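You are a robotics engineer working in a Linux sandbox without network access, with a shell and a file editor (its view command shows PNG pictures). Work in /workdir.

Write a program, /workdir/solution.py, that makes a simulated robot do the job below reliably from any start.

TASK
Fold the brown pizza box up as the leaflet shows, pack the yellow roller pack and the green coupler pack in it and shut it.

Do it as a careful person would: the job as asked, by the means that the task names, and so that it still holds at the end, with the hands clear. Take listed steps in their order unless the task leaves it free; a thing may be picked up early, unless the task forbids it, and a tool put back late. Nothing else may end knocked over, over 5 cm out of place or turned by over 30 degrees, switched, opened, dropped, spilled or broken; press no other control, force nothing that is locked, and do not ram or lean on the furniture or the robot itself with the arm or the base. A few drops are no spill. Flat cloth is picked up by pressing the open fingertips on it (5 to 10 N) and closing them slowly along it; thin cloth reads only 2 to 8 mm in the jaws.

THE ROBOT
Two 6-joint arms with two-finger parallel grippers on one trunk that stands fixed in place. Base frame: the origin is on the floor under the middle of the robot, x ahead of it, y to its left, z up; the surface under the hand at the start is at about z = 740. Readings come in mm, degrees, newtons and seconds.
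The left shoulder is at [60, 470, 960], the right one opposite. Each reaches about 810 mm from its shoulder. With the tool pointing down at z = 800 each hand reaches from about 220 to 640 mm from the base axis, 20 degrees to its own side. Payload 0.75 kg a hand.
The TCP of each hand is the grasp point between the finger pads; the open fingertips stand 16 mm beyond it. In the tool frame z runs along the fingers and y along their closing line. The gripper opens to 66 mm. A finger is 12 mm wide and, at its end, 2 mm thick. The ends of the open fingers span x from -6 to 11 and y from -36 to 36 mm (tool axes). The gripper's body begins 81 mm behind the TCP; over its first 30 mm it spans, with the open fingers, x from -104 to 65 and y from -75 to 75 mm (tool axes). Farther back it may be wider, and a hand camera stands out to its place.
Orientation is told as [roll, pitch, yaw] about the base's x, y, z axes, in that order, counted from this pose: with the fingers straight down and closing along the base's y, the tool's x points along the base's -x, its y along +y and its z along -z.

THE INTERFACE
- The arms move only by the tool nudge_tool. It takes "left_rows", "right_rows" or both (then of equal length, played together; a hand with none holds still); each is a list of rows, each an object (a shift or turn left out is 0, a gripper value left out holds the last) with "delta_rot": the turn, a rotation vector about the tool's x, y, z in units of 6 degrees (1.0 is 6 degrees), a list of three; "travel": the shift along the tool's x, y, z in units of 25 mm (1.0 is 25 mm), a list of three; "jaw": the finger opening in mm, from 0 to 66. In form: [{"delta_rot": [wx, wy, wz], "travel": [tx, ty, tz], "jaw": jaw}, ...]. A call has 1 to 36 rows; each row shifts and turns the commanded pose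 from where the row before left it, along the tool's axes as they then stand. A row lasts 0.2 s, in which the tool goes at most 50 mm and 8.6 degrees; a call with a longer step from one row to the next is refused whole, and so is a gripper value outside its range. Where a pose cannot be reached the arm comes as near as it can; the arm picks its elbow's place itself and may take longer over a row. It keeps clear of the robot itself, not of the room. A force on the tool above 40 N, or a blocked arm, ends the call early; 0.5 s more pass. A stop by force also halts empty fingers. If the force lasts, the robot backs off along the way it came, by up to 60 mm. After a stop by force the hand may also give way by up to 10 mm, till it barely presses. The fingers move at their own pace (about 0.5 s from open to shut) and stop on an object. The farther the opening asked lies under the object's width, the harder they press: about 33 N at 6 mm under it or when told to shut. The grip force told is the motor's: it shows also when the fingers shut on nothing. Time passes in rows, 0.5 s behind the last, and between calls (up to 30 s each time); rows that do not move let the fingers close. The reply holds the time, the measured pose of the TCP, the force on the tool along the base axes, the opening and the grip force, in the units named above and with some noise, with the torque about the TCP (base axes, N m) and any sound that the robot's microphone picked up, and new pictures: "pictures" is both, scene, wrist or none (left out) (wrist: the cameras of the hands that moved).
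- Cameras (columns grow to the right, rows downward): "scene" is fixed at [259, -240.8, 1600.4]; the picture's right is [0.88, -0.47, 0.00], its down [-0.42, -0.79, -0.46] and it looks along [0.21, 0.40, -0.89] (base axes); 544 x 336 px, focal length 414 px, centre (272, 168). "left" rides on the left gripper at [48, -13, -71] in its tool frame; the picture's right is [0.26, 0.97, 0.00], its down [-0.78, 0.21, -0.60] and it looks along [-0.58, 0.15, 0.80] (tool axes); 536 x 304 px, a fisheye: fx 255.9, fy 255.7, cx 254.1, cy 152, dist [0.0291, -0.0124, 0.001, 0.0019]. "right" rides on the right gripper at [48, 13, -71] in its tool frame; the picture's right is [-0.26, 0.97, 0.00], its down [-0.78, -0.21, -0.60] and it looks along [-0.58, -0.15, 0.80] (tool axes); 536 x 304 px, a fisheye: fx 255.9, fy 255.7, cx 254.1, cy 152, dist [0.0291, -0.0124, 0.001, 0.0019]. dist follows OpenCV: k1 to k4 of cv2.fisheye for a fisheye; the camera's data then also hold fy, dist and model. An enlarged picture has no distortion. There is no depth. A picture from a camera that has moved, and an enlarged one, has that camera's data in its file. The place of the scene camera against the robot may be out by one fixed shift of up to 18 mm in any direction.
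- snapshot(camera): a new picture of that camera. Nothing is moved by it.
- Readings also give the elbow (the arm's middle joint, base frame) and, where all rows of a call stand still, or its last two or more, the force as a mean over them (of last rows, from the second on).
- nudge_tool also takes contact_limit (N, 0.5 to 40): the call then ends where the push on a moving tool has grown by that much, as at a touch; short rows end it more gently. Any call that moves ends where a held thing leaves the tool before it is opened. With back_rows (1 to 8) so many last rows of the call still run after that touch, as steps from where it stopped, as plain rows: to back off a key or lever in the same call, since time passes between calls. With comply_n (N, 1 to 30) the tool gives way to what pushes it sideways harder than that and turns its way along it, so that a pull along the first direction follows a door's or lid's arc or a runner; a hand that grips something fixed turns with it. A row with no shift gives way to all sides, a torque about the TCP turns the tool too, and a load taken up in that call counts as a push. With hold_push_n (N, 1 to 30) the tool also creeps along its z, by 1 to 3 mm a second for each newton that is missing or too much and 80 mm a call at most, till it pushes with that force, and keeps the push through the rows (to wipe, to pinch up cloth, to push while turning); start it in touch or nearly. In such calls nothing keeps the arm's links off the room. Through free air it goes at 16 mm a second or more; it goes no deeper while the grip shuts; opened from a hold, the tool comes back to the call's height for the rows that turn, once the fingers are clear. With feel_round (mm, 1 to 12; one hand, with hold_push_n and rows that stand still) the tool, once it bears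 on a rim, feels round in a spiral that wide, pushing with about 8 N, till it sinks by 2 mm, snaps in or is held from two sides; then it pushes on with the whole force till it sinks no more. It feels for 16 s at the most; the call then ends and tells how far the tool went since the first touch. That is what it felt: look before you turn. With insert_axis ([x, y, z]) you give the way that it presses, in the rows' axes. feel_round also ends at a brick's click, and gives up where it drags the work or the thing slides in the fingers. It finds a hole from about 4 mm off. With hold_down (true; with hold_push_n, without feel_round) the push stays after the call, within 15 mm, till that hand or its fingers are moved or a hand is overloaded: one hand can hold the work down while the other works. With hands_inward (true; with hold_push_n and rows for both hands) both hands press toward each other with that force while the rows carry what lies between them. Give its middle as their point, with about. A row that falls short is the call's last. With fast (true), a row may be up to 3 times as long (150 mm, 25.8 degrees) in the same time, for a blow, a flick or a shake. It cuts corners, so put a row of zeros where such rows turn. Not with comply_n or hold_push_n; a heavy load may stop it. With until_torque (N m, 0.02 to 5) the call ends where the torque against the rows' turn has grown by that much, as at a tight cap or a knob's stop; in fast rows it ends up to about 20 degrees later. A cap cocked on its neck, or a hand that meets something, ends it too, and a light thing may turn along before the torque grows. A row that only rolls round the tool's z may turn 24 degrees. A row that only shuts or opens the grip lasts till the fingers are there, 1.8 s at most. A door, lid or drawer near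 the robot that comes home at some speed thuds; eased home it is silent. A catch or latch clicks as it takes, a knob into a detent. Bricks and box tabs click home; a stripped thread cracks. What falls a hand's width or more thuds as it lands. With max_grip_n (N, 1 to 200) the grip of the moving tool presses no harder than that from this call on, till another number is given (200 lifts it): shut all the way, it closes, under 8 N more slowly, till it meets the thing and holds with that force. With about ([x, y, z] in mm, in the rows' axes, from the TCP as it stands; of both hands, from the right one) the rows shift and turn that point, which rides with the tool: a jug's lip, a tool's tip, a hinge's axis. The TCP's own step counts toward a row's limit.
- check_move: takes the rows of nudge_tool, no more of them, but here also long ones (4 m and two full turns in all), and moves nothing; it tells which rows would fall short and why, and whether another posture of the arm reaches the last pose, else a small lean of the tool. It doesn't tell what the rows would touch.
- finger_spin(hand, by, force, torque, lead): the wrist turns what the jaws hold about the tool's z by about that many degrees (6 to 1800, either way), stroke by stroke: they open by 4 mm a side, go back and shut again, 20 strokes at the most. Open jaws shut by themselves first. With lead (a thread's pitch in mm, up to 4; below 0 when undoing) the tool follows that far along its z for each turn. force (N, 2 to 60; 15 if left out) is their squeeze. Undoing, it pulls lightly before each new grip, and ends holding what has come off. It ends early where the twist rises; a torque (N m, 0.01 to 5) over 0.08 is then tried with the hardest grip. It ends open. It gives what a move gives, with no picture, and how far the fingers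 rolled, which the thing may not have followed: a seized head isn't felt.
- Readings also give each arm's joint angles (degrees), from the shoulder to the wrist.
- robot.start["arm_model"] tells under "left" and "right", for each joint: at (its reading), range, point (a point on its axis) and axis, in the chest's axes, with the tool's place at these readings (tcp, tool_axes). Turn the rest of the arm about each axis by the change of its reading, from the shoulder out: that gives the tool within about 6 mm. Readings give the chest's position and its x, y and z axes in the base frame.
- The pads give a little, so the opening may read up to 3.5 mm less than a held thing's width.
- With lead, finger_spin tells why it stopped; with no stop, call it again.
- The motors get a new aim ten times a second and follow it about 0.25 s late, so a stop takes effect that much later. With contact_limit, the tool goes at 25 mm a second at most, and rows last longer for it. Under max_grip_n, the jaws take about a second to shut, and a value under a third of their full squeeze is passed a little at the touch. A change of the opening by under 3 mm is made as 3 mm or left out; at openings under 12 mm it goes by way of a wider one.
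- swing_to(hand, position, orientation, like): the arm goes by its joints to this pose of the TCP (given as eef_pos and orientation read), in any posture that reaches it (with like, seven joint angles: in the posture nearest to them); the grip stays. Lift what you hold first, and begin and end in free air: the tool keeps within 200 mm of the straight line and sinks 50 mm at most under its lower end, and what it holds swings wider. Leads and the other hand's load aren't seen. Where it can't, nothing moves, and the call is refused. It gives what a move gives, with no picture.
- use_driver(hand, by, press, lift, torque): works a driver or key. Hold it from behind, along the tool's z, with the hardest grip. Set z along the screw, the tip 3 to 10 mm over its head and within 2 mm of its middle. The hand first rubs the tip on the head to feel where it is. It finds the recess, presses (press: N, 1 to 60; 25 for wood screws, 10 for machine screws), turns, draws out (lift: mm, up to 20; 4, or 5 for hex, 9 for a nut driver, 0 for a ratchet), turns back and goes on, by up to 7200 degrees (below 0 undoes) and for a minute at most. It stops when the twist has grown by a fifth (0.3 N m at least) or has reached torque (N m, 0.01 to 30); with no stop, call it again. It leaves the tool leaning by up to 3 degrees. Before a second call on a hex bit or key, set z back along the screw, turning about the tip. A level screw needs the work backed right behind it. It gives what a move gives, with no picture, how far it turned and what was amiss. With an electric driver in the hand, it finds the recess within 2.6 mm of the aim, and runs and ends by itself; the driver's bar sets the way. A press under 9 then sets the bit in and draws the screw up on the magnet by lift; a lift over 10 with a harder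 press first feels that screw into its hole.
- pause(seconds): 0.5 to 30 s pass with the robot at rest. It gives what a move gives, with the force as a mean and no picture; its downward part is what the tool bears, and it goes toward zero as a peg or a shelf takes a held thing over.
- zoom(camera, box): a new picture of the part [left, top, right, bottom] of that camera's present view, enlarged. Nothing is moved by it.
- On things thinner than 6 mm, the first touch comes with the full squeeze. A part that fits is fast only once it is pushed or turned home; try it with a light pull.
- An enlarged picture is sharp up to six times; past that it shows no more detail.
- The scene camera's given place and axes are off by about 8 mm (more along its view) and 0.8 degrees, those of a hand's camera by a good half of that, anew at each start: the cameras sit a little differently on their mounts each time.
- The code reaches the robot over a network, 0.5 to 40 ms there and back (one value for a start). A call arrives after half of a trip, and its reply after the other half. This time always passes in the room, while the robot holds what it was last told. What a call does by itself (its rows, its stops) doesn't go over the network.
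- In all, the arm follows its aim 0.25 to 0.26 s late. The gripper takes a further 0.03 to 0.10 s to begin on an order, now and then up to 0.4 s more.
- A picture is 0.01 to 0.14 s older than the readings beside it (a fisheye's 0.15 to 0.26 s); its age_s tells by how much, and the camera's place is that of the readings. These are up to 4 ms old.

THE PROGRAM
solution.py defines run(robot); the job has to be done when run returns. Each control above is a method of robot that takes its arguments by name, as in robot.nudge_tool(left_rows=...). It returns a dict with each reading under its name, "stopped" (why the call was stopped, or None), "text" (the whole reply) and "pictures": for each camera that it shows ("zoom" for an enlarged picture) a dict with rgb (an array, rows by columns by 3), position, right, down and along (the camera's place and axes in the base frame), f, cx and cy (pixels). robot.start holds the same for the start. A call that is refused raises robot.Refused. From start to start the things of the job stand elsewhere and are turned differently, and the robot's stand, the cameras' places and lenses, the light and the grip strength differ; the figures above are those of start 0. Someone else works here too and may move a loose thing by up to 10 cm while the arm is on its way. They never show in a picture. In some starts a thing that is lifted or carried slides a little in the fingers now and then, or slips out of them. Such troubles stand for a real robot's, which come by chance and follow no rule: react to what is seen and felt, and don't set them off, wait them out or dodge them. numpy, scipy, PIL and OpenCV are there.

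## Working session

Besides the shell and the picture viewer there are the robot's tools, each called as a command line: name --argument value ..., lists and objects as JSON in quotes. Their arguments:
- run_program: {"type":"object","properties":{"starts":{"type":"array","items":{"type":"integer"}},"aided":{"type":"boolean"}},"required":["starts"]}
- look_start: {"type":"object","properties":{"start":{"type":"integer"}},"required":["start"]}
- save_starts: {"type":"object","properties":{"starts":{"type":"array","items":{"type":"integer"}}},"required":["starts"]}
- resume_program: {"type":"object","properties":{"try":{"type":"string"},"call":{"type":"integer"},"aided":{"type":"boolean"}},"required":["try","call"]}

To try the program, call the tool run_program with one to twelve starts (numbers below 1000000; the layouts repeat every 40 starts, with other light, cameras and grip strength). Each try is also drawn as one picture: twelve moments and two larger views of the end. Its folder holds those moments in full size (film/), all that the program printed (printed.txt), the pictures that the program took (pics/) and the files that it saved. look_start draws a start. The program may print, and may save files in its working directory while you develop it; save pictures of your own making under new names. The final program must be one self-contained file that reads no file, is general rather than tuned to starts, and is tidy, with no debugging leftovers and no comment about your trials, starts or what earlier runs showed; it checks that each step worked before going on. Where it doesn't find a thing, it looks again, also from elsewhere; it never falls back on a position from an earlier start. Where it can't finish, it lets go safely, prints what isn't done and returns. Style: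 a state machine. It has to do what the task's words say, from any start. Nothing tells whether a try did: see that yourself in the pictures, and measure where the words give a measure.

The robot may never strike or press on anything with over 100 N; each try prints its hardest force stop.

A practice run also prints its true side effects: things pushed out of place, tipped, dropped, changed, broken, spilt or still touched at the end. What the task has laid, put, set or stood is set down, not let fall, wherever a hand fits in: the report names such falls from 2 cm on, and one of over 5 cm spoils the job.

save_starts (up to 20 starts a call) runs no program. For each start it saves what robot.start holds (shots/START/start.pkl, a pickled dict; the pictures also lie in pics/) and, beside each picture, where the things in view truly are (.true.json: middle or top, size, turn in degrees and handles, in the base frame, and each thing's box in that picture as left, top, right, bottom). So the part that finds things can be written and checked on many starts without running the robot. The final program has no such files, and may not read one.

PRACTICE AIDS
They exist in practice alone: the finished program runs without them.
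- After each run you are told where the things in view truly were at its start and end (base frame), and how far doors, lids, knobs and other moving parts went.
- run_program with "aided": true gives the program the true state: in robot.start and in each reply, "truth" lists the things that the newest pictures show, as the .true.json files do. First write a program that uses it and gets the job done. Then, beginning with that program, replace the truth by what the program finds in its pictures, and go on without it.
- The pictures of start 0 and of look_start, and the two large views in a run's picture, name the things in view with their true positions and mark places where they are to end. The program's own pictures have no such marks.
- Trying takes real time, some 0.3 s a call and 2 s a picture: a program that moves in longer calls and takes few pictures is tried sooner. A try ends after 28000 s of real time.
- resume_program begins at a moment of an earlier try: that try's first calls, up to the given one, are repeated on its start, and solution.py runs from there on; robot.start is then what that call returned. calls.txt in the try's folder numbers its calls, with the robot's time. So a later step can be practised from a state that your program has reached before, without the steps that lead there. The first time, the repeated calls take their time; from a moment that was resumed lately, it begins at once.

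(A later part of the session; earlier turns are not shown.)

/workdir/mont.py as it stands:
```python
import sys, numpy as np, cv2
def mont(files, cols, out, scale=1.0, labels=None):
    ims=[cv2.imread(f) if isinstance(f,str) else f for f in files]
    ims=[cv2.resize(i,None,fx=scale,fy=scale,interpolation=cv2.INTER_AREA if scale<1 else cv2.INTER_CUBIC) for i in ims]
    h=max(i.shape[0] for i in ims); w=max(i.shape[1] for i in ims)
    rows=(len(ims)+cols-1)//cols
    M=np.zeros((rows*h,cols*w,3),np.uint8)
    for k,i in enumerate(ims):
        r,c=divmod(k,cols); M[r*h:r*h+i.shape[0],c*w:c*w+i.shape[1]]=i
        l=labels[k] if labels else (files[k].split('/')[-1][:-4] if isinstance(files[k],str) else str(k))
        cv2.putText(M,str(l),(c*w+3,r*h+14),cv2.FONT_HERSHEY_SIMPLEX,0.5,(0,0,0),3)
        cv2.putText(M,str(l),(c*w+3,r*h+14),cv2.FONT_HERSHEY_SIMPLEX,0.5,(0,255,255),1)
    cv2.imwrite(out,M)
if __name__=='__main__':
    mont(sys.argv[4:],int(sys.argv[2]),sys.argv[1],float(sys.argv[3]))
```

run_program --starts '[6]' --aided true

```text
start 6: the program ran to its end; ended at 0 s after 9 calls; force stops 0; side effects: none; picture: runs/003_start6/film.png
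truly, at the start (base frame, mm): brown pizza box middle [380.0, 126.0, 741.0], turned -5.0 degrees; yellow roller pack middle [556.0, -203.0, 757.0], turned 99.0 degrees; brown pizza box inside top [381.0, 128.0, 743.0], turned -5.0 degrees; green coupler pack middle [447.0, -221.0, 757.0], turned 99.0 degrees; brown pizza box back wall middle [390.0, 234.0, 741.0], turned to -0.0 degrees (shut 90.0, open 0.0); brown pizza box left back ear middle [272.0, 244.0, 741.0], turned to 0.0 degrees (shut 90.0, open 0.0); brown pizza box left side middle [263.0, 136.0, 741.0], turned to -0.0 degrees (shut 90.0, open 0.0); brown pizza box right back ear middle [507.0, 224.0, 741.0], turned to 0.0 degrees (shut 90.0, open 0.0); brown pizza box right side middle [498.0, 117.0, 741.0], turned to 0.0 degrees (shut 90.0, open 0.0); brown pizza box lid middle [398.0, 337.0, 741.0], turned to 0.0 degrees (shut 90.0, open 0.0); brown pizza box front wall middle [371.0, 19.0, 741.0], turned to -0.0 degrees (shut 90.0, open 0.0); brown pizza box left lid wing middle [291.0, 349.0, 741.0], turned to 0.0 degrees (shut 90.0, open 0.0); brown pizza box left front ear middle [254.0, 29.0, 741.0], turned to -0.0 degrees (shut 90.0, open 0.0); brown pizza box right lid wing middle [506.0, 331.0, 741.0], turned to 0.0 degrees (shut 90.0, open 0.0); brown pizza box wall top middle [369.0, -11.0, 741.0], turned to -0.0 degrees (shut 90.0, open 0.0); brown pizza box right front ear middle [489.0, 9.0, 741.0], turned to -0.0 degrees (shut 90.0, open 0.0)
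truly, at the end (base frame, mm): brown pizza box middle [380.0, 126.0, 741.0], turned -5.0 degrees; yellow roller pack middle [556.0, -203.0, 757.0], turned 99.0 degrees; brown pizza box inside top [381.0, 128.0, 743.0], turned -5.0 degrees; green coupler pack middle [447.0, -221.0, 757.0], turned 99.0 degrees; brown pizza box back wall middle [390.0, 234.0, 741.0], turned to -0.0 degrees (shut 90.0, open 0.0); brown pizza box left back ear middle [272.0, 244.0, 741.0], turned to 0.0 degrees (shut 90.0, open 0.0); brown pizza box left side middle [263.0, 136.0, 741.0], turned to -0.0 degrees (shut 90.0, open 0.0); brown pizza box right back ear middle [507.0, 224.0, 741.0], turned to 0.0 degrees (shut 90.0, open 0.0); brown pizza box right side middle [498.0, 117.0, 741.0], turned to 0.0 degrees (shut 90.0, open 0.0); brown pizza box lid middle [398.0, 337.0, 741.0], turned to 0.0 degrees (shut 90.0, open 0.0); brown pizza box front wall middle [371.0, 19.0, 741.0], turned to -0.0 degrees (shut 90.0, open 0.0); brown pizza box left lid wing middle [291.0, 349.0, 741.0], turned to 0.0 degrees (shut 90.0, open 0.0); brown pizza box left front ear middle [254.0, 29.0, 741.0], turned to -0.0 degrees (shut 90.0, open 0.0); brown pizza box right lid wing middle [506.0, 331.0, 741.0], turned to 0.0 degrees (shut 90.0, open 0.0); brown pizza box wall top middle [369.0, -11.0, 741.0], turned to -0.0 degrees (shut 90.0, open 0.0); brown pizza box right front ear middle [489.0, 9.0, 741.0], turned to -0.0 degrees (shut 90.0, open 0.0)
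truly, parts that move: brown pizza box back wall turns from 90 (shut) to 0 (open) degrees: -0 at the start, -0 to -0 on the way, -0 at the end; brown pizza box left back ear turns from 90 (shut) to 0 (open) degrees: 0 at the start, 0 to 0 on the way, 0 at the end; brown pizza box left side turns from 90 (shut) to 0 (open) degrees: -0 at the start, -0 to -0 on the way, -0 at the end; brown pizza box right back ear turns from 90 (shut) to 0 (open) degrees: 0 at the start, 0 to 0 on the way, 0 at the end; brown pizza box right side turns from 90 (shut) to 0 (open) degrees: 0 at the start, 0 to 0 on the way, 0 at the end; brown pizza box lid turns from 90 (shut) to 0 (open) degrees: 0 at the start, 0 to 0 on the way, 0 at the end; brown pizza box front wall turns from 90 (shut) to 0 (open) degrees: -0 at the start, -0 to -0 on the way, -0 at the end; brown pizza box left lid wing turns from 90 (shut) to 0 (open) degrees: 0 at the start, 0 to 0 on the way, 0 at the end
, 'foot_top_z': [749.0, 765.0]}
{'name': 'brown pizza box back wall', 'centre': [390.0, 234.0, 741.0], 'moves': 'turns', 'axis': [1.0, -0.08, 0.0], 'pivot': [387.0, 208.0, 741.0], 'now': -0.0, 'shut_open': [90.0, 0.0]}
{'name': 'brown pizza box left back ear', 'centre': [272.0, 244.0, 741.0], 'handles': [[284.0, 265.0, 741.0]], 'moves': 'turns', 'axis': [1.0, -0.08, 0.0], 'pivot': [269.0, 214.0, 741.0], 'now': 0.0, 'shut_open': [90.0, 0.0]}
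{'name': 'brown pizza box left side', 'centre': [263.0, 136.0, 741.0], 'moves': 'turns', 'axis': [0.08, 1.0, 0.0], 'pivot': [289.0, 134.0, 741.0], 'now': -0.0, 'shut_open': [90.0, 0.0]}
{'name': 'brown pizza box right back ear', 'centre': [507.0, 224.0, 741.0], 'handles': [[505.0, 247.0, 741.0]], 'moves': 'turns', 'axis': [1.0, -0.08, 0.0], 'pivot': [505.0, 194.0, 741.0], 'now': 0.0, 'shut_open': [90.0, 0.0]}
{'name': 'brown pizza box right side', 'centre': [498.0, 117.0, 741.0], 'moves': 'turns', 'axis': [-0.08, -1.0, 0.0], 'pivot': [472.0, 119.0, 741.0], 'now': 0.0, 'shut_open': [90.0, 0.0]}
{'name': 'brown pizza box lid', 'centre': [398.0, 337.0, 741.0], 'moves': 'turns', 'axis': [1.0, -0.08, 0.0], 'pivot': [392.0, 261.0, 741.0], 'now': 0.0, 'shut_open': [90.0, 0.0]}
{'name': 'brown pizza box front wall', 'centre': [371.0, 19.0, 741.0], 'moves': 'turns', 'axis': [-1.0, 0.08, 0.0], 'pivot': [374.0, 45.0, 741.0], 'now': -0.0, 'shut_open': [90.0, 0.0]}
{'name': 'brown pizza box left lid wing', 'centre': [291.0, 349.0, 741.0], 'handles': [[276.0, 363.0, 741.0]], 'moves': 'turns', 'axis': [0.08, 1.0, 0.0], 'pivot': [312.0, 344.0, 741.0], 'now': 0.0, 'shut_open': [90.0, 0.0]}
{'name': 'brown pizza box left front ear', 'centre': [254.0, 29.0, 741.0], 'handles': [[262.0, 6.0, 741.0]], 'moves': 'turns', 'axis': [-1.0, 0.08, 0.0], 'pivot': [256.0, 58.0, 741.0], 'now': -0.0, 'shut_open': [90.0, 0.0]}
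{'name': 'brown pizza box right lid wing', 'centre': [506.0, 331.0, 741.0], 'handles': [[523.0, 342.0, 741.0]], 'moves': 'turns', 'axis': [-0.08, -1.0, 0.0], 'pivot': [485.0, 330.0, 741.0], 'now': 0.0, 'shut_open': [90.0, 0.0]}
{'name': 'brown pizza box wall top', 'centre': [369.0, -11.0, 741.0], 'moves': 'turns', 'axis': [-1.0, 0.08, 0.0], 'pivot': [369.0, -8.0, 741.0], 'now': -0.0, 'shut_open': [90.0, 0.0]}
{'name': 'brown pizza box right front ear', 'centre': [489.0, 9.0, 741.0], 'handles': [[483.0, -13.0, 741.0]], 'moves': 'turns', 'axis': [-1.0, 0.08, 0.0], 'pivot': [492.0, 39.0, 741.0], 'now': -0.0, 'shut_open': [90.0, 0.0]}
```

```bash
cd /workdir; ls -R runs/003_start6; head -20 runs/003_start6/printed.txt | cut -c1-400; cat runs/003_start6/calls.txt; python3 mont.py view/a.png 3 1 runs/003_start6/pics/00[1-6]*zoom*.png;  python3 mont.py view/b.png 2 1 runs/003_start6/pics/00[7-9]*zoom*.png
```

```text
runs/003_start6:
calls.txt
film
film.png
pics
printed.txt
solution.py

runs/003_start6/film:
00_0s.png
01_0s.png
02_0s.png
03_0s.png
04_0s.png
05_0s.png
06_0s.png
07_0s.png
08_0s.png
09_0s.png
10_0s.png
11_0s.png

runs/003_start6/pics:
000_left.json
000_left.png
000_right.json
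000_right.png
000_scene.json
000_scene.png
001_zoom.json
001_zoom.png
002_zoom.json
002_zoom.png
003_zoom.json
003_zoom.png
004_zoom.json
004_zoom.png
005_zoom.json
005_zoom.png
006_zoom.json
006_zoom.png
007_zoom.json
007_zoom.png
008_zoom.json
008_zoom.png
009_zoom.json
009_zoom.png
{'position': array([ 240.1, -575.2, 1392.5]), 'right': array([ 0.9544, -0.2986,  0.    ]), 'down': array([-0.2025, -0.6473, -0.7349]), 'along': array([ 0.2194,  0.7013, -0.6782]), 'f': 596.5, 'cx': 192.5, 'cy': 217.1, 'age_s': 0.042, 'rgb': (336, 544, 3)}
{'position': array([ 240.1, -575.2, 1392.5]), 'right': array([ 0.9544, -0.2986,  0.    ]), 'down': array([-0.2025, -0.6473, -0.7349]), 'along': array([ 0.2194,  0.7013, -0.6782]), 'f': 1723.2, 'cx': -299.2, 'cy': 552.5, 'age_s': 0.042, 'rgb': (336, 544, 3)}
{'position': array([ 240.1, -575.2, 1392.5]), 'right': array([ 0.9544, -0.2986,  0.    ]), 'down': array([-0.2025, -0.6473, -0.7349]), 'along': array([ 0.2194,  0.7013, -0.6782]), 'f': 1550.9, 'cx': -369.9, 'cy': 430.1, 'age_s': 0.052, 'rgb': (336, 544, 3)}
{'position': array([ 240.1, -575.2, 1392.5]), 'right': array([ 0.9544, -0.2986,  0.    ]), 'down': array([-0.2025, -0.6473, -0.7349]), 'along': array([ 0.2194,  0.7013, -0.6782]), 'f': 1550.9, 'cx': -124.5, 'cy': 329.3, 'age_s': 0.028, 'rgb': (336, 544, 3)}
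{'position': array([ 240.1, -575.2, 1392.5]), 'right': array([ 0.9544, -0.2986,  0.    ]), 'down': array([-0.2025, -0.6473, -0.7349]), 'along': array([ 0.2194,  0.7013, -0.6782]), 'f': 1550.9, 'cx': -369.9, 'cy': 228.5, 'age_s': 0.038, 'rgb': (336, 544, 3)}
{'position': array([ 240.1, -575.2, 1392.5]), 'right': array([ 0.9544, -0.2986,  0.    ]), 'down': array([-0.2025, -0.6473, -0.7349]), 'along': array([ 0.2194,  0.7013, -0.6782]), 'f': 1938.6, 'cx': -475.6, 'cy': 33.6, 'age_s': 0.048, 'rgb': (336, 544, 3)}
{'position': array([ 240.1, -575.2, 1392.5]), 'right': array([ 0.9544, -0.2986,  0.    ]), 'down': array([-0.2025, -0.6473, -0.7349]), 'along': array([ 0.2194,  0.7013, -0.6782]), 'f': 861.6, 'cx': 341.1, 'cy': 201.6, 'age_s': 0.048, 'rgb': (336, 544, 3)}
{'position': array([ 240.1, -575.2, 1392.5]), 'right': array([ 0.9544, -0.2986,  0.    ]), 'down': array([-0.2025, -0.6473, -0.7349]), 'along': array([ 0.2194,  0.7013, -0.6782]), 'f': 1477.0, 'cx': 390.4, 'cy': 81.6, 'age_s': 0.025, 'rgb': (336, 544, 3)}
{'position': array([ 240.1, -575.2, 1392.5]), 'right': array([ 0.9544, -0.2986,  0.    ]), 'down': array([-0.2025, -0.6473, -0.7349]), 'along': array([ 0.2194,  0.7013, -0.6782]), 'f': 1550.9, 'cx': 429.9, 'cy': 362.9, 'age_s': 0.045, 'rgb': (336, 544, 3)}
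dict_keys(['stopped', 'text', '3.36 times; it has an f, cx and cy of its own', 'truth', 'pictures'])
3.36 times; it has an f, cx and cy of its own
{'name': 'brown pizza box', 'centre': [380.0, 126.0, 741.0], 'size': [183.0, 163.0, 3.0], 'yaw': -5.0, 'tilt': 0, 'foot_top_z': [740.0, 743.0]}
{'name': 'yellow roller pack', 'centre': [556.0, -203.0, 757.0], 'size': [70.0, 46.0, 17.0], 'yaw': 99.0, 'tilt': 0, 'foot_top_z': [749.0, 766.0]}
{'name': 'brown pizza box inside', 'top': [381.0, 128.0, 743.0], 'size': [156.0, 126.0], 'yaw': -5.0}
{'name': 'green coupler pack', 'centre': [447.0, -221.0, 757.0], 'size': [62.0, 50.0, 16.0], 'yaw': 99.0, 'tilt': 0, 'foot_top_z': [749.0, 765.0]}
{'name': 'brown pizza box back wall', 'centre': [390.0, 234.0, 741.0], 'moves': 'turns', 'axis': [1.0, -0.08, 0.0], 'pivot': [387.0, 208.0, 741.0], 'now': -0.0, 'shut_open': [90.0, 0.0]}
{'name': 'brown pizza box left back ear', 'centre': [272.0, 244.0, 741.0], 'handles': [[284.0, 265.0, 741.0]], 'moves': 'turns', 'axis': [1.0, -0.08, 0.0], 'pivot': [269.0, 214.0, 741.0], 'now': 0.0, 'shut_open': [90.0, 0.0]}
{'name': 'brown pizza box left side', 'centre': [263.0, 136.0, 741.0], 'moves': 'turns', 'axis': [0.08, 1.0, 0.0], 'pivot': [289.0, 134.0, 741.0], 'now': -0.0, 'shut_open': [90.0, 0.0]}
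{'name': 'brown pizza box right back ear', 'centre': [507.0, 224.0, 741.0], 'handles': [[505.0, 247.0, 741.0]], 'moves': 'turns', 'axis': [1.0, -0.08, 0.0], 'pivot': [505.0, 194.0, 741.0], 'now': 0.0, 'shut_open': [90.0, 0.0]}
{'name': 'brown pizza box right side', 'centre': [498.0, 117.0, 741.0], 'moves': 'turns', 'axis': [-0.08, -1.0, 0.0], 'pivot': [472.0, 119.0, 741.0], 'now': 0.0, 'shut_open': [90.0, 0.0]}
1 0.0 s zoom
2 0.0 s zoom
3 0.0 s zoom
4 0.1 s zoom
5 0.1 s zoom
6 0.1 s zoom
7 0.1 s zoom
8 0.1 s zoom
9 0.1 s zoom
```

View /workdir/view/a.png

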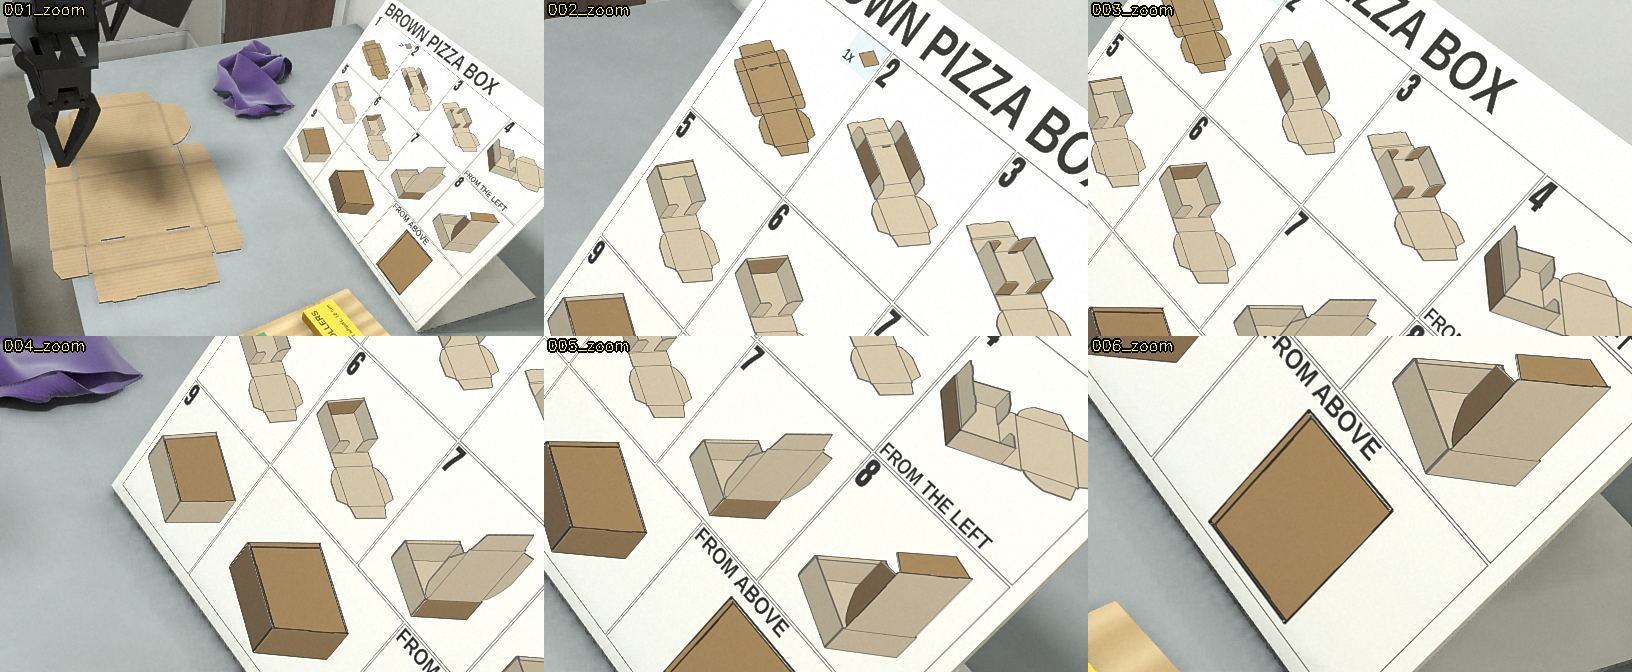

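View /workdir/view/b.png

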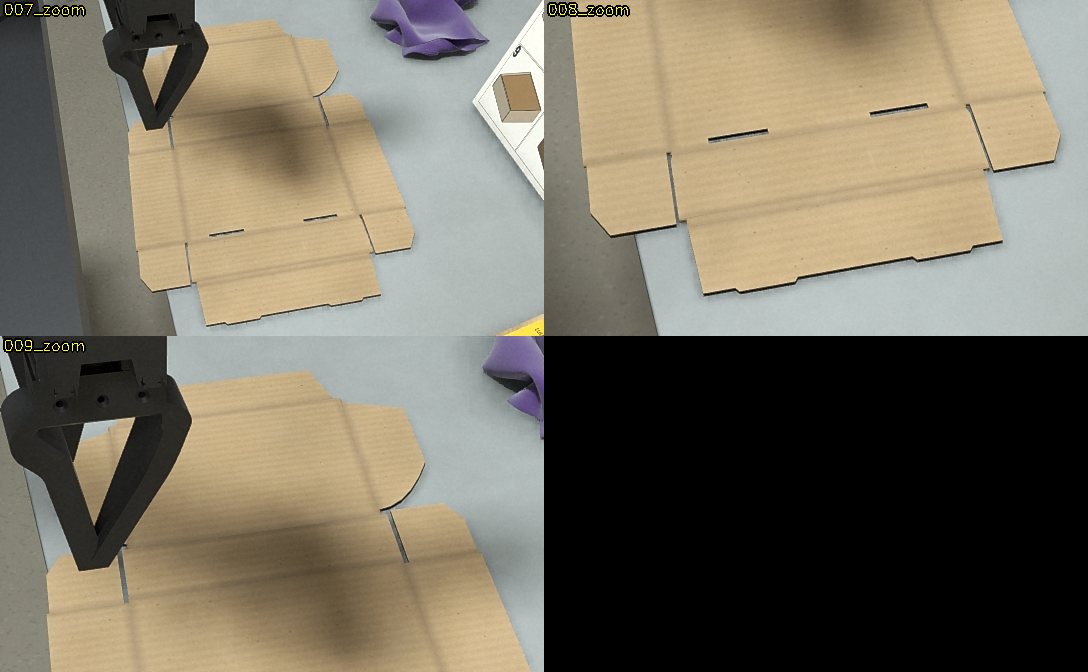

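```bash
cd /workdir; pip list 2>/dev/null | head -40; which gcc g++ cc; cat > solution.py <<'E'
import os, sys, time, numpy as np
def run(robot):
    print(os.getcwd(), os.path.exists('/workdir/mont.py'), sys.version)
    def show(r,tag):
        print(tag, r['time'], r.get('right_eef_pos'), r.get('right_orientation'), r.get('right_contact_force'), r['stopped'])
    show(robot.start,'start')
    for i in range(3):
        t=time.time()
        r=robot.nudge_tool(right_rows=[{}]); show(r,'null'); print(time.time()-t)
    print(r['text']); print(r.keys())
    for i in range(3):
        r=robot.nudge_tool(right_rows=[{'travel':[0,0,1]}]*2); show(r,'down50')
    for i in range(3):
        r=robot.nudge_tool(right_rows=[{'travel':[0,0,-1]}]*2); show(r,'up50')
    for i in range(6):
        r=robot.nudge_tool(right_rows=[{'travel':[0,0.08,0]}]); show(r,'y2')
    for i in range(6):
        r=robot.nudge_tool(right_rows=[{'travel':[0,-0.08,0]}]); show(r,'-y2')
    for i in range(6):
        r=robot.nudge_tool(right_rows=[{'travel':[0.08,0,0]}]); show(r,'x2')
    for i in range(6):
        r=robot.nudge_tool(right_rows=[{'travel':[-0.08,0,0]}]); show(r,'-x2')
    for i in range(6):
        r=robot.nudge_tool(right_rows=[{'travel':[0,0,0.08]}]); show(r,'z2')
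    for i in range(6):
        r=robot.nudge_tool(right_rows=[{'travel':[0,0,-0.08]}]); show(r,'-z2')
    r=robot.check_move(right_rows=[{'travel':[-30,0,0]}]); print(r)
    r=robot.check_move(right_rows=[{'travel':[-1,0,0]}]); print(r)
    t=time.time()
    r=robot.nudge_tool(right_rows=[{'travel':[0,0,0.1]}]*36); show(r,'long'); print(time.time()-t)
    t=time.time()
    r=robot.snapshot(camera='right'); print(time.time()-t); print(r['text'], r.keys())
    t=time.time()
    r=robot.zoom(camera='right',box=[100,50,400,250]); print(time.time()-t); print(r['text'], {k:v for k,v in r['pictures']['zoom'].items() if k!='rgb'})
    r=robot.zoom(camera='right',box=[0,0,536,304]); print(r['text'], {k:v for k,v in r['pictures']['zoom'].items() if k!='rgb'})
E
```

```text
which: no gcc in (/usr/local/sbin:/usr/local/bin:/usr/sbin:/usr/bin:/sbin:/bin)
which: no g++ in (/usr/local/sbin:/usr/local/bin:/usr/sbin:/usr/bin:/sbin:/bin)
which: no cc in (/usr/local/sbin:/usr/local/bin:/usr/sbin:/usr/bin:/sbin:/bin)
```

run_program --starts '[6]' --aided true

```text
start 6: the program ran to its end; ended at 41 s after 51 calls; force stops 0; side effects: none; picture: runs/004_start6/film.png
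truly, at the start (base frame, mm): brown pizza box middle [380.0, 126.0, 741.0], turned -5.0 degrees; yellow roller pack middle [556.0, -203.0, 757.0], turned 99.0 degrees; brown pizza box inside top [381.0, 128.0, 743.0], turned -5.0 degrees; green coupler pack middle [447.0, -221.0, 757.0], turned 99.0 degrees; brown pizza box back wall middle [390.0, 234.0, 741.0], turned to -0.0 degrees (shut 90.0, open 0.0); brown pizza box left back ear middle [272.0, 244.0, 741.0], turned to 0.0 degrees (shut 90.0, open 0.0); brown pizza box left side middle [263.0, 136.0, 741.0], turned to -0.0 degrees (shut 90.0, open 0.0); brown pizza box right back ear middle [507.0, 224.0, 741.0], turned to 0.0 degrees (shut 90.0, open 0.0); brown pizza box right side middle [498.0, 117.0, 741.0], turned to 0.0 degrees (shut 90.0, open 0.0); brown pizza box lid middle [398.0, 337.0, 741.0], turned to 0.0 degrees (shut 90.0, open 0.0); brown pizza box front wall middle [371.0, 19.0, 741.0], turned to -0.0 degrees (shut 90.0, open 0.0); brown pizza box left lid wing middle [291.0, 349.0, 741.0], turned to 0.0 degrees (shut 90.0, open 0.0); brown pizza box left front ear middle [254.0, 29.0, 741.0], turned to -0.0 degrees (shut 90.0, open 0.0); brown pizza box right lid wing middle [506.0, 331.0, 741.0], turned to 0.0 degrees (shut 90.0, open 0.0); brown pizza box wall top middle [369.0, -11.0, 741.0], turned to -0.0 degrees (shut 90.0, open 0.0); brown pizza box right front ear middle [489.0, 9.0, 741.0], turned to -0.0 degrees (shut 90.0, open 0.0)
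truly, at the end (base frame, mm): brown pizza box middle [380.0, 126.0, 741.0], turned -5.0 degrees; yellow roller pack middle [556.0, -203.0, 757.0], turned 99.0 degrees; brown pizza box inside top [381.0, 128.0, 743.0], turned -5.0 degrees; green coupler pack middle [447.0, -221.0, 757.0], turned 99.0 degrees; brown pizza box inner wall middle [366.0, -41.0, 741.0], turned to -0.0 degrees (shut 90.0, open 0.0); brown pizza box back wall middle [390.0, 234.0, 741.0], turned to -0.0 degrees (shut 90.0, open 0.0); brown pizza box left front ear middle [254.0, 29.0, 741.0], turned to -0.0 degrees (shut 90.0, open 0.0); brown pizza box wall top middle [369.0, -11.0, 741.0], turned to -0.0 degrees (shut 90.0, open 0.0); brown pizza box left back ear middle [272.0, 244.0, 741.0], turned to 0.0 degrees (shut 90.0, open 0.0); brown pizza box left side middle [263.0, 136.0, 741.0], turned to -0.0 degrees (shut 90.0, open 0.0); brown pizza box front wall middle [371.0, 19.0, 741.0], turned to -0.0 degrees (shut 90.0, open 0.0); brown pizza box right back ear middle [507.0, 224.0, 741.0], turned to 0.0 degrees (shut 90.0, open 0.0); brown pizza box right side middle [498.0, 117.0, 741.0], turned to 0.0 degrees (shut 90.0, open 0.0); brown pizza box lid middle [398.0, 337.0, 741.0], turned to 0.0 degrees (shut 90.0, open 0.0); brown pizza box left lid wing middle [291.0, 349.0, 741.0], turned to 0.0 degrees (shut 90.0, open 0.0); brown pizza box right lid wing middle [506.0, 331.0, 741.0], turned to 0.0 degrees (shut 90.0, open 0.0)
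truly, parts that move: brown pizza box back wall turns from 90 (shut) to 0 (open) degrees: -0 at the start, -0 to -0 on the way, -0 at the end; brown pizza box left back ear turns from 90 (shut) to 0 (open) degrees: 0 at the start, 0 to 0 on the way, 0 at the end; brown pizza box left side turns from 90 (shut) to 0 (open) degrees: -0 at the start, -0 to -0 on the way, -0 at the end; brown pizza box right back ear turns from 90 (shut) to 0 (open) degrees: 0 at the start, 0 to 0 on the way, 0 at the end; brown pizza box right side turns from 90 (shut) to 0 (open) degrees: 0 at the start, 0 to 0 on the way, 0 at the end; brown pizza box lid turns from 90 (shut) to 0 (open) degrees: 0 at the start, 0 to 0 on the way, 0 at the end; brown pizza box front wall turns from 90 (shut) to 0 (open) degrees: -0 at the start, -0 to -0 on the way, -0 at the end; brown pizza box left lid wing turns from 90 (shut) to 0 (open) degrees: 0 at the start, 0 to 0 on the way, 0 at the end
, 0.0], 'pivot': [505.0, 194.0, 741.0], 'now': 0.0, 'shut_open': [90.0, 0.0]}, {'name': 'brown pizza box right side', 'centre': [498.0, 117.0, 741.0], 'moves': 'turns', 'axis': [-0.08, -1.0, 0.0], 'pivot': [472.0, 119.0, 741.0], 'now': 0.0, 'shut_open': [90.0, 0.0]}, {'name': 'brown pizza box lid', 'centre': [398.0, 337.0, 741.0], 'moves': 'turns', 'axis': [1.0, -0.08, 0.0], 'pivot': [392.0, 261.0, 741.0], 'now': 0.0, 'shut_open': [90.0, 0.0]}, {'name': 'brown pizza box front wall', 'centre': [371.0, 19.0, 741.0], 'moves': 'turns', 'axis': [-1.0, 0.08, 0.0], 'pivot': [374.0, 45.0, 741.0], 'now': -0.0, 'shut_open': [90.0, 0.0]}, {'name': 'brown pizza box left lid wing', 'centre': [291.0, 349.0, 741.0], 'handles': [[276.0, 363.0, 741.0]], 'moves': 'turns', 'axis': [0.08, 1.0, 0.0], 'pivot': [312.0, 344.0, 741.0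], 'now': 0.0, 'shut_open': [90.0, 0.0]}, {'name': 'brown pizza box right lid wing', 'centre': [506.0, 331.0, 741.0], 'handles': [[523.0, 342.0, 741.0]], 'moves': 'turns', 'axis': [-0.08, -1.0, 0.0], 'pivot': [485.0, 330.0, 741.0], 'now': 0.0, 'shut_open': [90.0, 0.0]}, {'name': 'brown pizza box left front ear', 'centre': [254.0, 29.0, 741.0], 'handles': [[262.0, 6.0, 741.0]], 'moves': 'turns', 'axis': [-1.0, 0.08, 0.0], 'pivot': [256.0, 58.0, 741.0], 'now': -0.0, 'shut_open': [90.0, 0.0]}, {'name': 'brown pizza box wall top', 'centre': [369.0, -11.0, 741.0], 'moves': 'turns', 'axis': [-1.0, 0.08, 0.0], 'pivot': [369.0, -8.0, 741.0], 'now': -0.0, 'shut_open': [90.0, 0.0]}, {'name': 'brown pizza box right front ear', 'centre': [489.0, 9.0, 741.0], 'handles': [[483.0, -13.0, 741.0]], 'moves': 'turns', 'axis': [-1.0, 0.08, 0.0], 'pivot': [492.0, 39.0, 741.0], 'now': -0.0, 'shut_open': [90.0, 0.0]}], 'pictures': {}}
long 41.0 [262.5, -119.8, 990.7] [-0.2, 0.1, 0.2] [0.7, 0.7, 2.8] None
4.561977863311768
0.6301448345184326
taken dict_keys(['stopped', 'text', 'taken', 'truth', 'pictures'])
0.6040079593658447
1.50 times; it has an f, cx and cy of its own {'position': array([ 214. , -106.6, 1062.1]), 'right': array([ 0.253 ,  0.9675, -0.0045]), 'down': array([ 0.7778, -0.2006,  0.5957]), 'along': array([ 0.5754, -0.1543, -0.8032]), 'f': 384.1, 'cx': 277.1, 'cy': 271.8, 'age_s': 0.244}
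0.49 times; it has an f, cx and cy of its own {'position': array([ 214. , -106.6, 1062.1]), 'right': array([ 0.253 ,  0.9675, -0.0045]), 'down': array([ 0.7778, -0.2006,  0.5957]), 'along': array([ 0.5754, -0.1542, -0.8032]), 'f': 124.9, 'cx': 267.8, 'cy': 267.8, 'age_s': 0.231}
```

View /workdir/runs/004_start6/film.png

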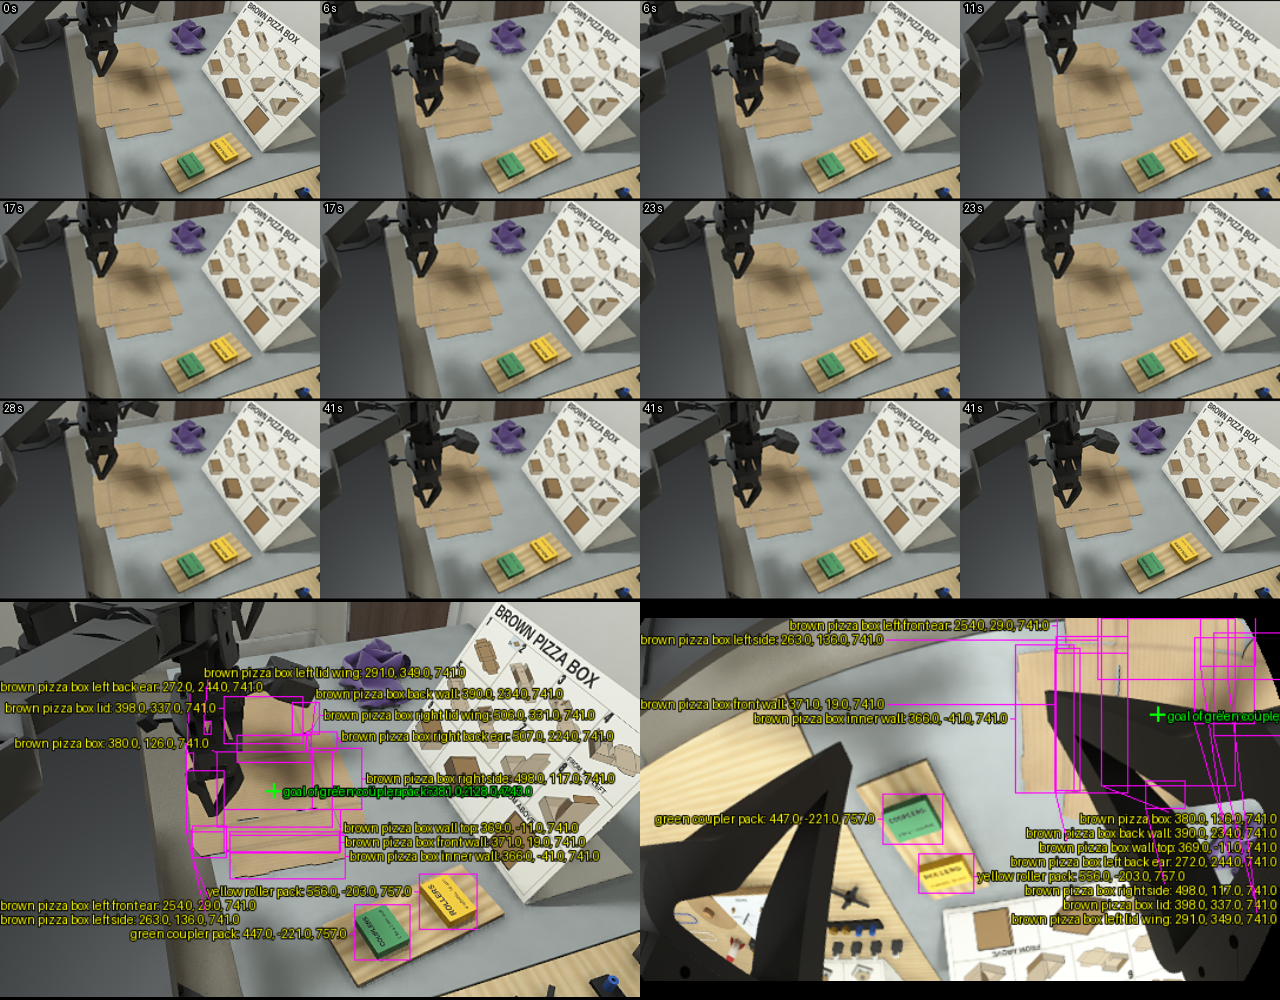

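```bash
cd /workdir; cat > util.py <<'E'
import json, pickle, numpy as np, cv2
from mont import mont
def project(pic,P):
    P=np.asarray(P,float); d=P-np.asarray(pic['position'])
    x=d@np.asarray(pic['right']); y=d@np.asarray(pic['down']); z=d@np.asarray(pic['along'])
    if pic.get('model')=='fisheye':
        r=np.hypot(x,y)+1e-9; th=np.arctan2(r,z); k=pic['dist']
        td=th*(1+k[0]*th**2+k[1]*th**4+k[2]*th**6+k[3]*th**8)
        return np.stack([pic['cx']+pic['f']*td*x/r,pic['cy']+pic['fy']*td*y/r],-1)
    z=np.maximum(z,1e-3)
    return np.stack([pic['cx']+pic['f']*x/z,pic['cy']+pic['f']*y/z],-1)
def ortho(pic,z,x0=0,x1=800,y0=-500,y1=650,s=2.0):
    xs=np.arange(x1,x0,-s); ys=np.arange(y1,y0,-s)
    X,Y=np.meshgrid(xs,ys,indexing='ij')
    uv=project(pic,np.stack([X,Y,np.full_like(X,z)],-1)).astype(np.float32)-0.5
    return cv2.remap(np.ascontiguousarray(pic['rgb'][...,::-1]),uv[...,0],uv[...,1],cv2.INTER_LINEAR)
def start(i): return pickle.load(open(f'/workdir/shots/{i}/start.pkl','rb'))
def truth(i):
    T={}
    for c in ['scene','left','right']:
        for t in json.load(open(f'/workdir/shots/{i}/pics/000_{c}.true.json'))['things']: T[t['name']]=t
    return T
def loadpic(path):
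    p=json.load(open(path[:-4]+'.json')); p={k:(np.array(v) if isinstance(v,list) else v) for k,v in p.items()}
    p['rgb']=cv2.imread(path)[...,::-1].copy(); return p
E
python3 - <<'E'
from util import *
ims=[]
L=[0,2,5,6,7,11,12,14,15,16,18,22,25,29,33,39]
for i in L:
    s=start(i); im=ortho(s['pictures']['scene'],741,s=2.8)
    for x in range(0,800,100): cv2.line(im,(0,int((800-x)/2.8)),(12,int((800-x)/2.8)),(0,0,255),1)
    cv2.line(im,(0,int((800-200)/2.8)),(im.shape[1],int((800-200)/2.8)),(0,0,255),1)
    cv2.line(im,(int(650/2.8),0),(int(650/2.8),im.shape[0]),(0,0,255),1)
    ims.append(im)
mont(ims,4,'view/a.png',1,L)
for i in range(40):
    s=start(i); print(i,s['pictures']['scene']['position'],s['pictures']['scene']['f'],s['left_eef_pos'],s['right_eef_pos'],s['chest position'],s['arm_model']['left']['point'][1])
E
```

```text
0 [ 259.  -240.8 1600.4] 414.1 [415.3, 249.6, 972.8] [349.2, -47.1, 989.1] [-0.0, 0.0, 959.9] [60.0, 470.0, 0.0]
1 [ -92.1 -348.7 1503.5] 426.6 [377.4, 177.8, 997.6] [354.5, -221.3, 1070.4] [0.1, -0.1, 959.9] [60.0, 470.0, 0.0]
2 [  91.4  736.6 1341.6] 461.6 [345.8, 66.5, 993.2] [378.9, -268.2, 992.2] [0.0, 0.1, 959.8] [60.0, 470.0, 0.0]
3 [-116.8 -401.3 1442.4] 452.6 [338.2, 97.3, 992.1] [446.8, -276.1, 971.0] [0.0, -0.0, 960.0] [60.0, 470.0, 0.0]
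4 [ -86.6 -616.9 1800.5] 461.6 [340.9, 90.8, 1027.5] [361.2, -209.4, 1010.1] [0.0, -0.1, 960.1] [60.0, 470.0, 0.0]
5 [-445.2 -362.7 1536.4] 461.6 [343.0, 238.7, 1046.3] [346.3, -64.1, 994.2] [0.1, -0.1, 960.0] [60.0, 470.0, 0.0]
6 [ 240.1 -575.2 1392.5] 461.6 [370.1, 192.1, 1028.5] [262.5, -119.4, 1076.1] [-0.2, 0.0, 960.1] [60.0, 470.0, 0.0]
7 [ 141.7  727.3 1354.1] 391.6 [285.7, 36.0, 1050.8] [422.0, -331.5, 1061.0] [-0.1, -0.1, 960.0] [60.0, 470.0, 0.0]
8 [ -28.6 -579.7 1776.2] 461.6 [391.6, 141.9, 970.1] [322.5, -142.4, 1044.4] [-0.1, 0.0, 960.1] [60.0, 470.0, 0.0]
9 [-141.1 -612.1 1768.5] 461.6 [334.7, 112.7, 1034.1] [373.8, -184.5, 1021.8] [-0.1, -0.0, 959.9] [60.0, 470.0, 0.0]
10 [  70.7  709.4 1332.7] 409.7 [341.0, 89.1, 993.1] [397.5, -264.7, 969.2] [-0.0, 0.1, 960.0] [60.0, 470.0, 0.0]
11 [ 206.3 -477.8 1572.3] 461.6 [335.6, 109.4, 1016.3] [369.9, -255.0, 1004.9] [0.0, -0.0, 960.1] [60.0, 470.0, 0.0]
12 [-228.1 -738.7 2118.7] 461.6 [339.2, 95.5, 971.1] [349.9, -271.0, 1050.5] [-0.0, -0.0, 959.8] [60.0, 470.0, 0.0]
13 [-193.6 -598.3 1790. ] 461.6 [342.8, 79.7, 970.8] [341.4, -240.3, 1015.8] [0.1, 0.1, 960.0] [60.0, 470.0, 0.0]
14 [ -645.3 -1303.5  2120.6] 461.6 [322.6, 143.7, 1050.3] [331.2, -121.7, 1016.5] [-0.1, 0.1, 959.9] [60.0, 470.0, 0.0]
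15 [ 136.2 -735.  1332.3] 461.6 [288.5, -1.3, 1058.3] [401.9, -350.8, 1049.4] [0.0, 0.1, 960.1] [60.0, 470.0, 0.0]
16 [ -13.4 -404.4 1476.1] 461.6 [368.2, 195.5, 976.8] [327.5, -131.1, 1038.6] [0.1, 0.1, 960.0] [60.0, 470.0, 0.0]
17 [ 295.2  599.7 1583.9] 319.0 [345.2, 69.3, 993.0] [361.5, -207.8, 967.5] [-0.0, 0.1, 959.8] [60.0, 470.0, 0.0]
18 [ 225.6 -624.3 1393.9] 458.0 [347.6, 55.5, 1005.3] [312.7, -163.8, 1044.6] [0.1, 0.0, 959.9] [60.0, 470.0, 0.0]
19 [ 242.  1065.4 1573.6] 461.6 [328.8, 128.9, 989.5] [368.0, -195.8, 1012.7] [-0.1, -0.0, 960.0] [60.0, 470.0, 0.0]
20 [ -95.1 -304.3 1501.8] 461.6 [327.8, 132.3, 1040.2] [369.7, -192.8, 981.4] [0.2, 0.2, 959.9] [60.0, 470.0, 0.0]
21 [ -232.4 -1437.7  2219. ] 461.6 [324.5, 140.3, 1009.1] [374.1, -184.5, 1011.4] [-0.0, -0.1, 960.0] [60.0, 470.0, 0.0]
22 [ 179.6  771.6 1362. ] 407.3 [272.6, 96.1, 1058.8] [382.6, -163.2, 978.9] [0.1, -0.1, 960.1] [60.0, 470.0, 0.0]
23 [-178.7 -378.5 1402.1] 461.6 [349.0, 45.2, 990.0] [424.1, -316.2, 1008.1] [-0.1, 0.1, 960.1] [60.0, 470.0, 0.0]
24 [ -77.1 -431.2 1404.4] 461.6 [331.5, 121.2, 1046.5] [361.4, -208.7, 1055.4] [0.1, -0.1, 960.0] [60.0, 470.0, 0.0]
25 [ 250.1  735.5 1414.8] 408.9 [331.6, 121.0, 1021.2] [349.9, -228.7, 1070.8] [-0.1, -0.1, 960.0] [60.0, 470.0, 0.0]
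26 [-720.8 1304.  2278.3] 461.6 [373.7, 185.7, 1006.6] [372.5, -186.1, 988.7] [-0.1, 0.0, 960.0] [60.0, 470.0, 0.0]
27 [ 204.1  800.8 1413.8] 335.7 [352.4, 224.5, 1044.7] [343.4, -79.8, 1007.6] [0.1, 0.0, 960.1] [60.0, 470.0, 0.0]
28 [ 108.9 -418.6 1562.9] 461.6 [347.8, 58.6, 1029.7] [476.1, -323.2, 978.5] [-0.0, -0.2, 960.1] [60.0, 470.0, 0.0]
29 [-127.1 -636.8 1709.5] 461.6 [460.1, 309.3, 989.3] [334.5, -108.9, 975.2] [0.1, -0.0, 960.1] [60.0, 470.0, 0.0]
30 [-304.1 -577.  1628. ] 461.6 [366.7, 199.1, 1007.3] [368.7, -193.6, 1004.4] [0.0, 0.1, 960.1] [60.0, 470.0, 0.0]
31 [  68.7  757.2 1367.1] 427.6 [325.5, 137.3, 1021.5] [332.1, -118.1, 991.7] [-0.0, -0.1, 960.0] [60.0, 470.0, 0.0]
32 [ 321.5  759.2 1427.3] 325.4 [332.5, 118.0, 1011.5] [422.9, -258.8, 1023.2] [-0.1, 0.1, 960.1] [60.0, 470.0, 0.0]
33 [ 143.3 -404.6 1648. ] 350.4 [281.0, 66.8, 1071.4] [476.4, -321.2, 974.7] [0.1, 0.0, 959.9] [60.0, 470.0, 0.0]
34 [  37.1 -607.9 1930.7] 461.6 [335.7, 106.9, 988.0] [317.6, -154.3, 1047.7] [0.0, -0.1, 960.0] [60.0, 470.0, 0.0]
35 [  207.5 -1077.7  2192.6] 461.6 [349.0, 47.1, 989.6] [346.4, -276.7, 983.8] [-0.0, 0.0, 960.1] [60.0, 470.0, 0.0]
36 [  -1.9 -400.9 1628.3] 369.2 [351.2, 30.0, 1019.4] [310.2, -334.4, 1059.5] [-0.1, -0.1, 959.9] [60.0, 470.0, 0.0]
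37 [ 166.  -705.6 1688.5] 461.6 [360.1, 210.7, 1038.1] [330.8, -122.1, 1020.9] [-0.0, -0.2, 960.0] [60.0, 470.0, 0.0]
38 [ -93.5 -293.7 1477.7] 461.6 [322.3, 144.6, 1060.7] [430.9, -279.1, 992.6] [-0.0, 0.1, 960.0] [60.0, 470.0, 0.0]
39 [  17.  -401.6 1592.9] 434.4 [270.9, 98.5, 1058.7] [459.2, -281.9, 987.9] [0.0, 0.0, 960.0] [60.0, 470.0, 0.0]
```

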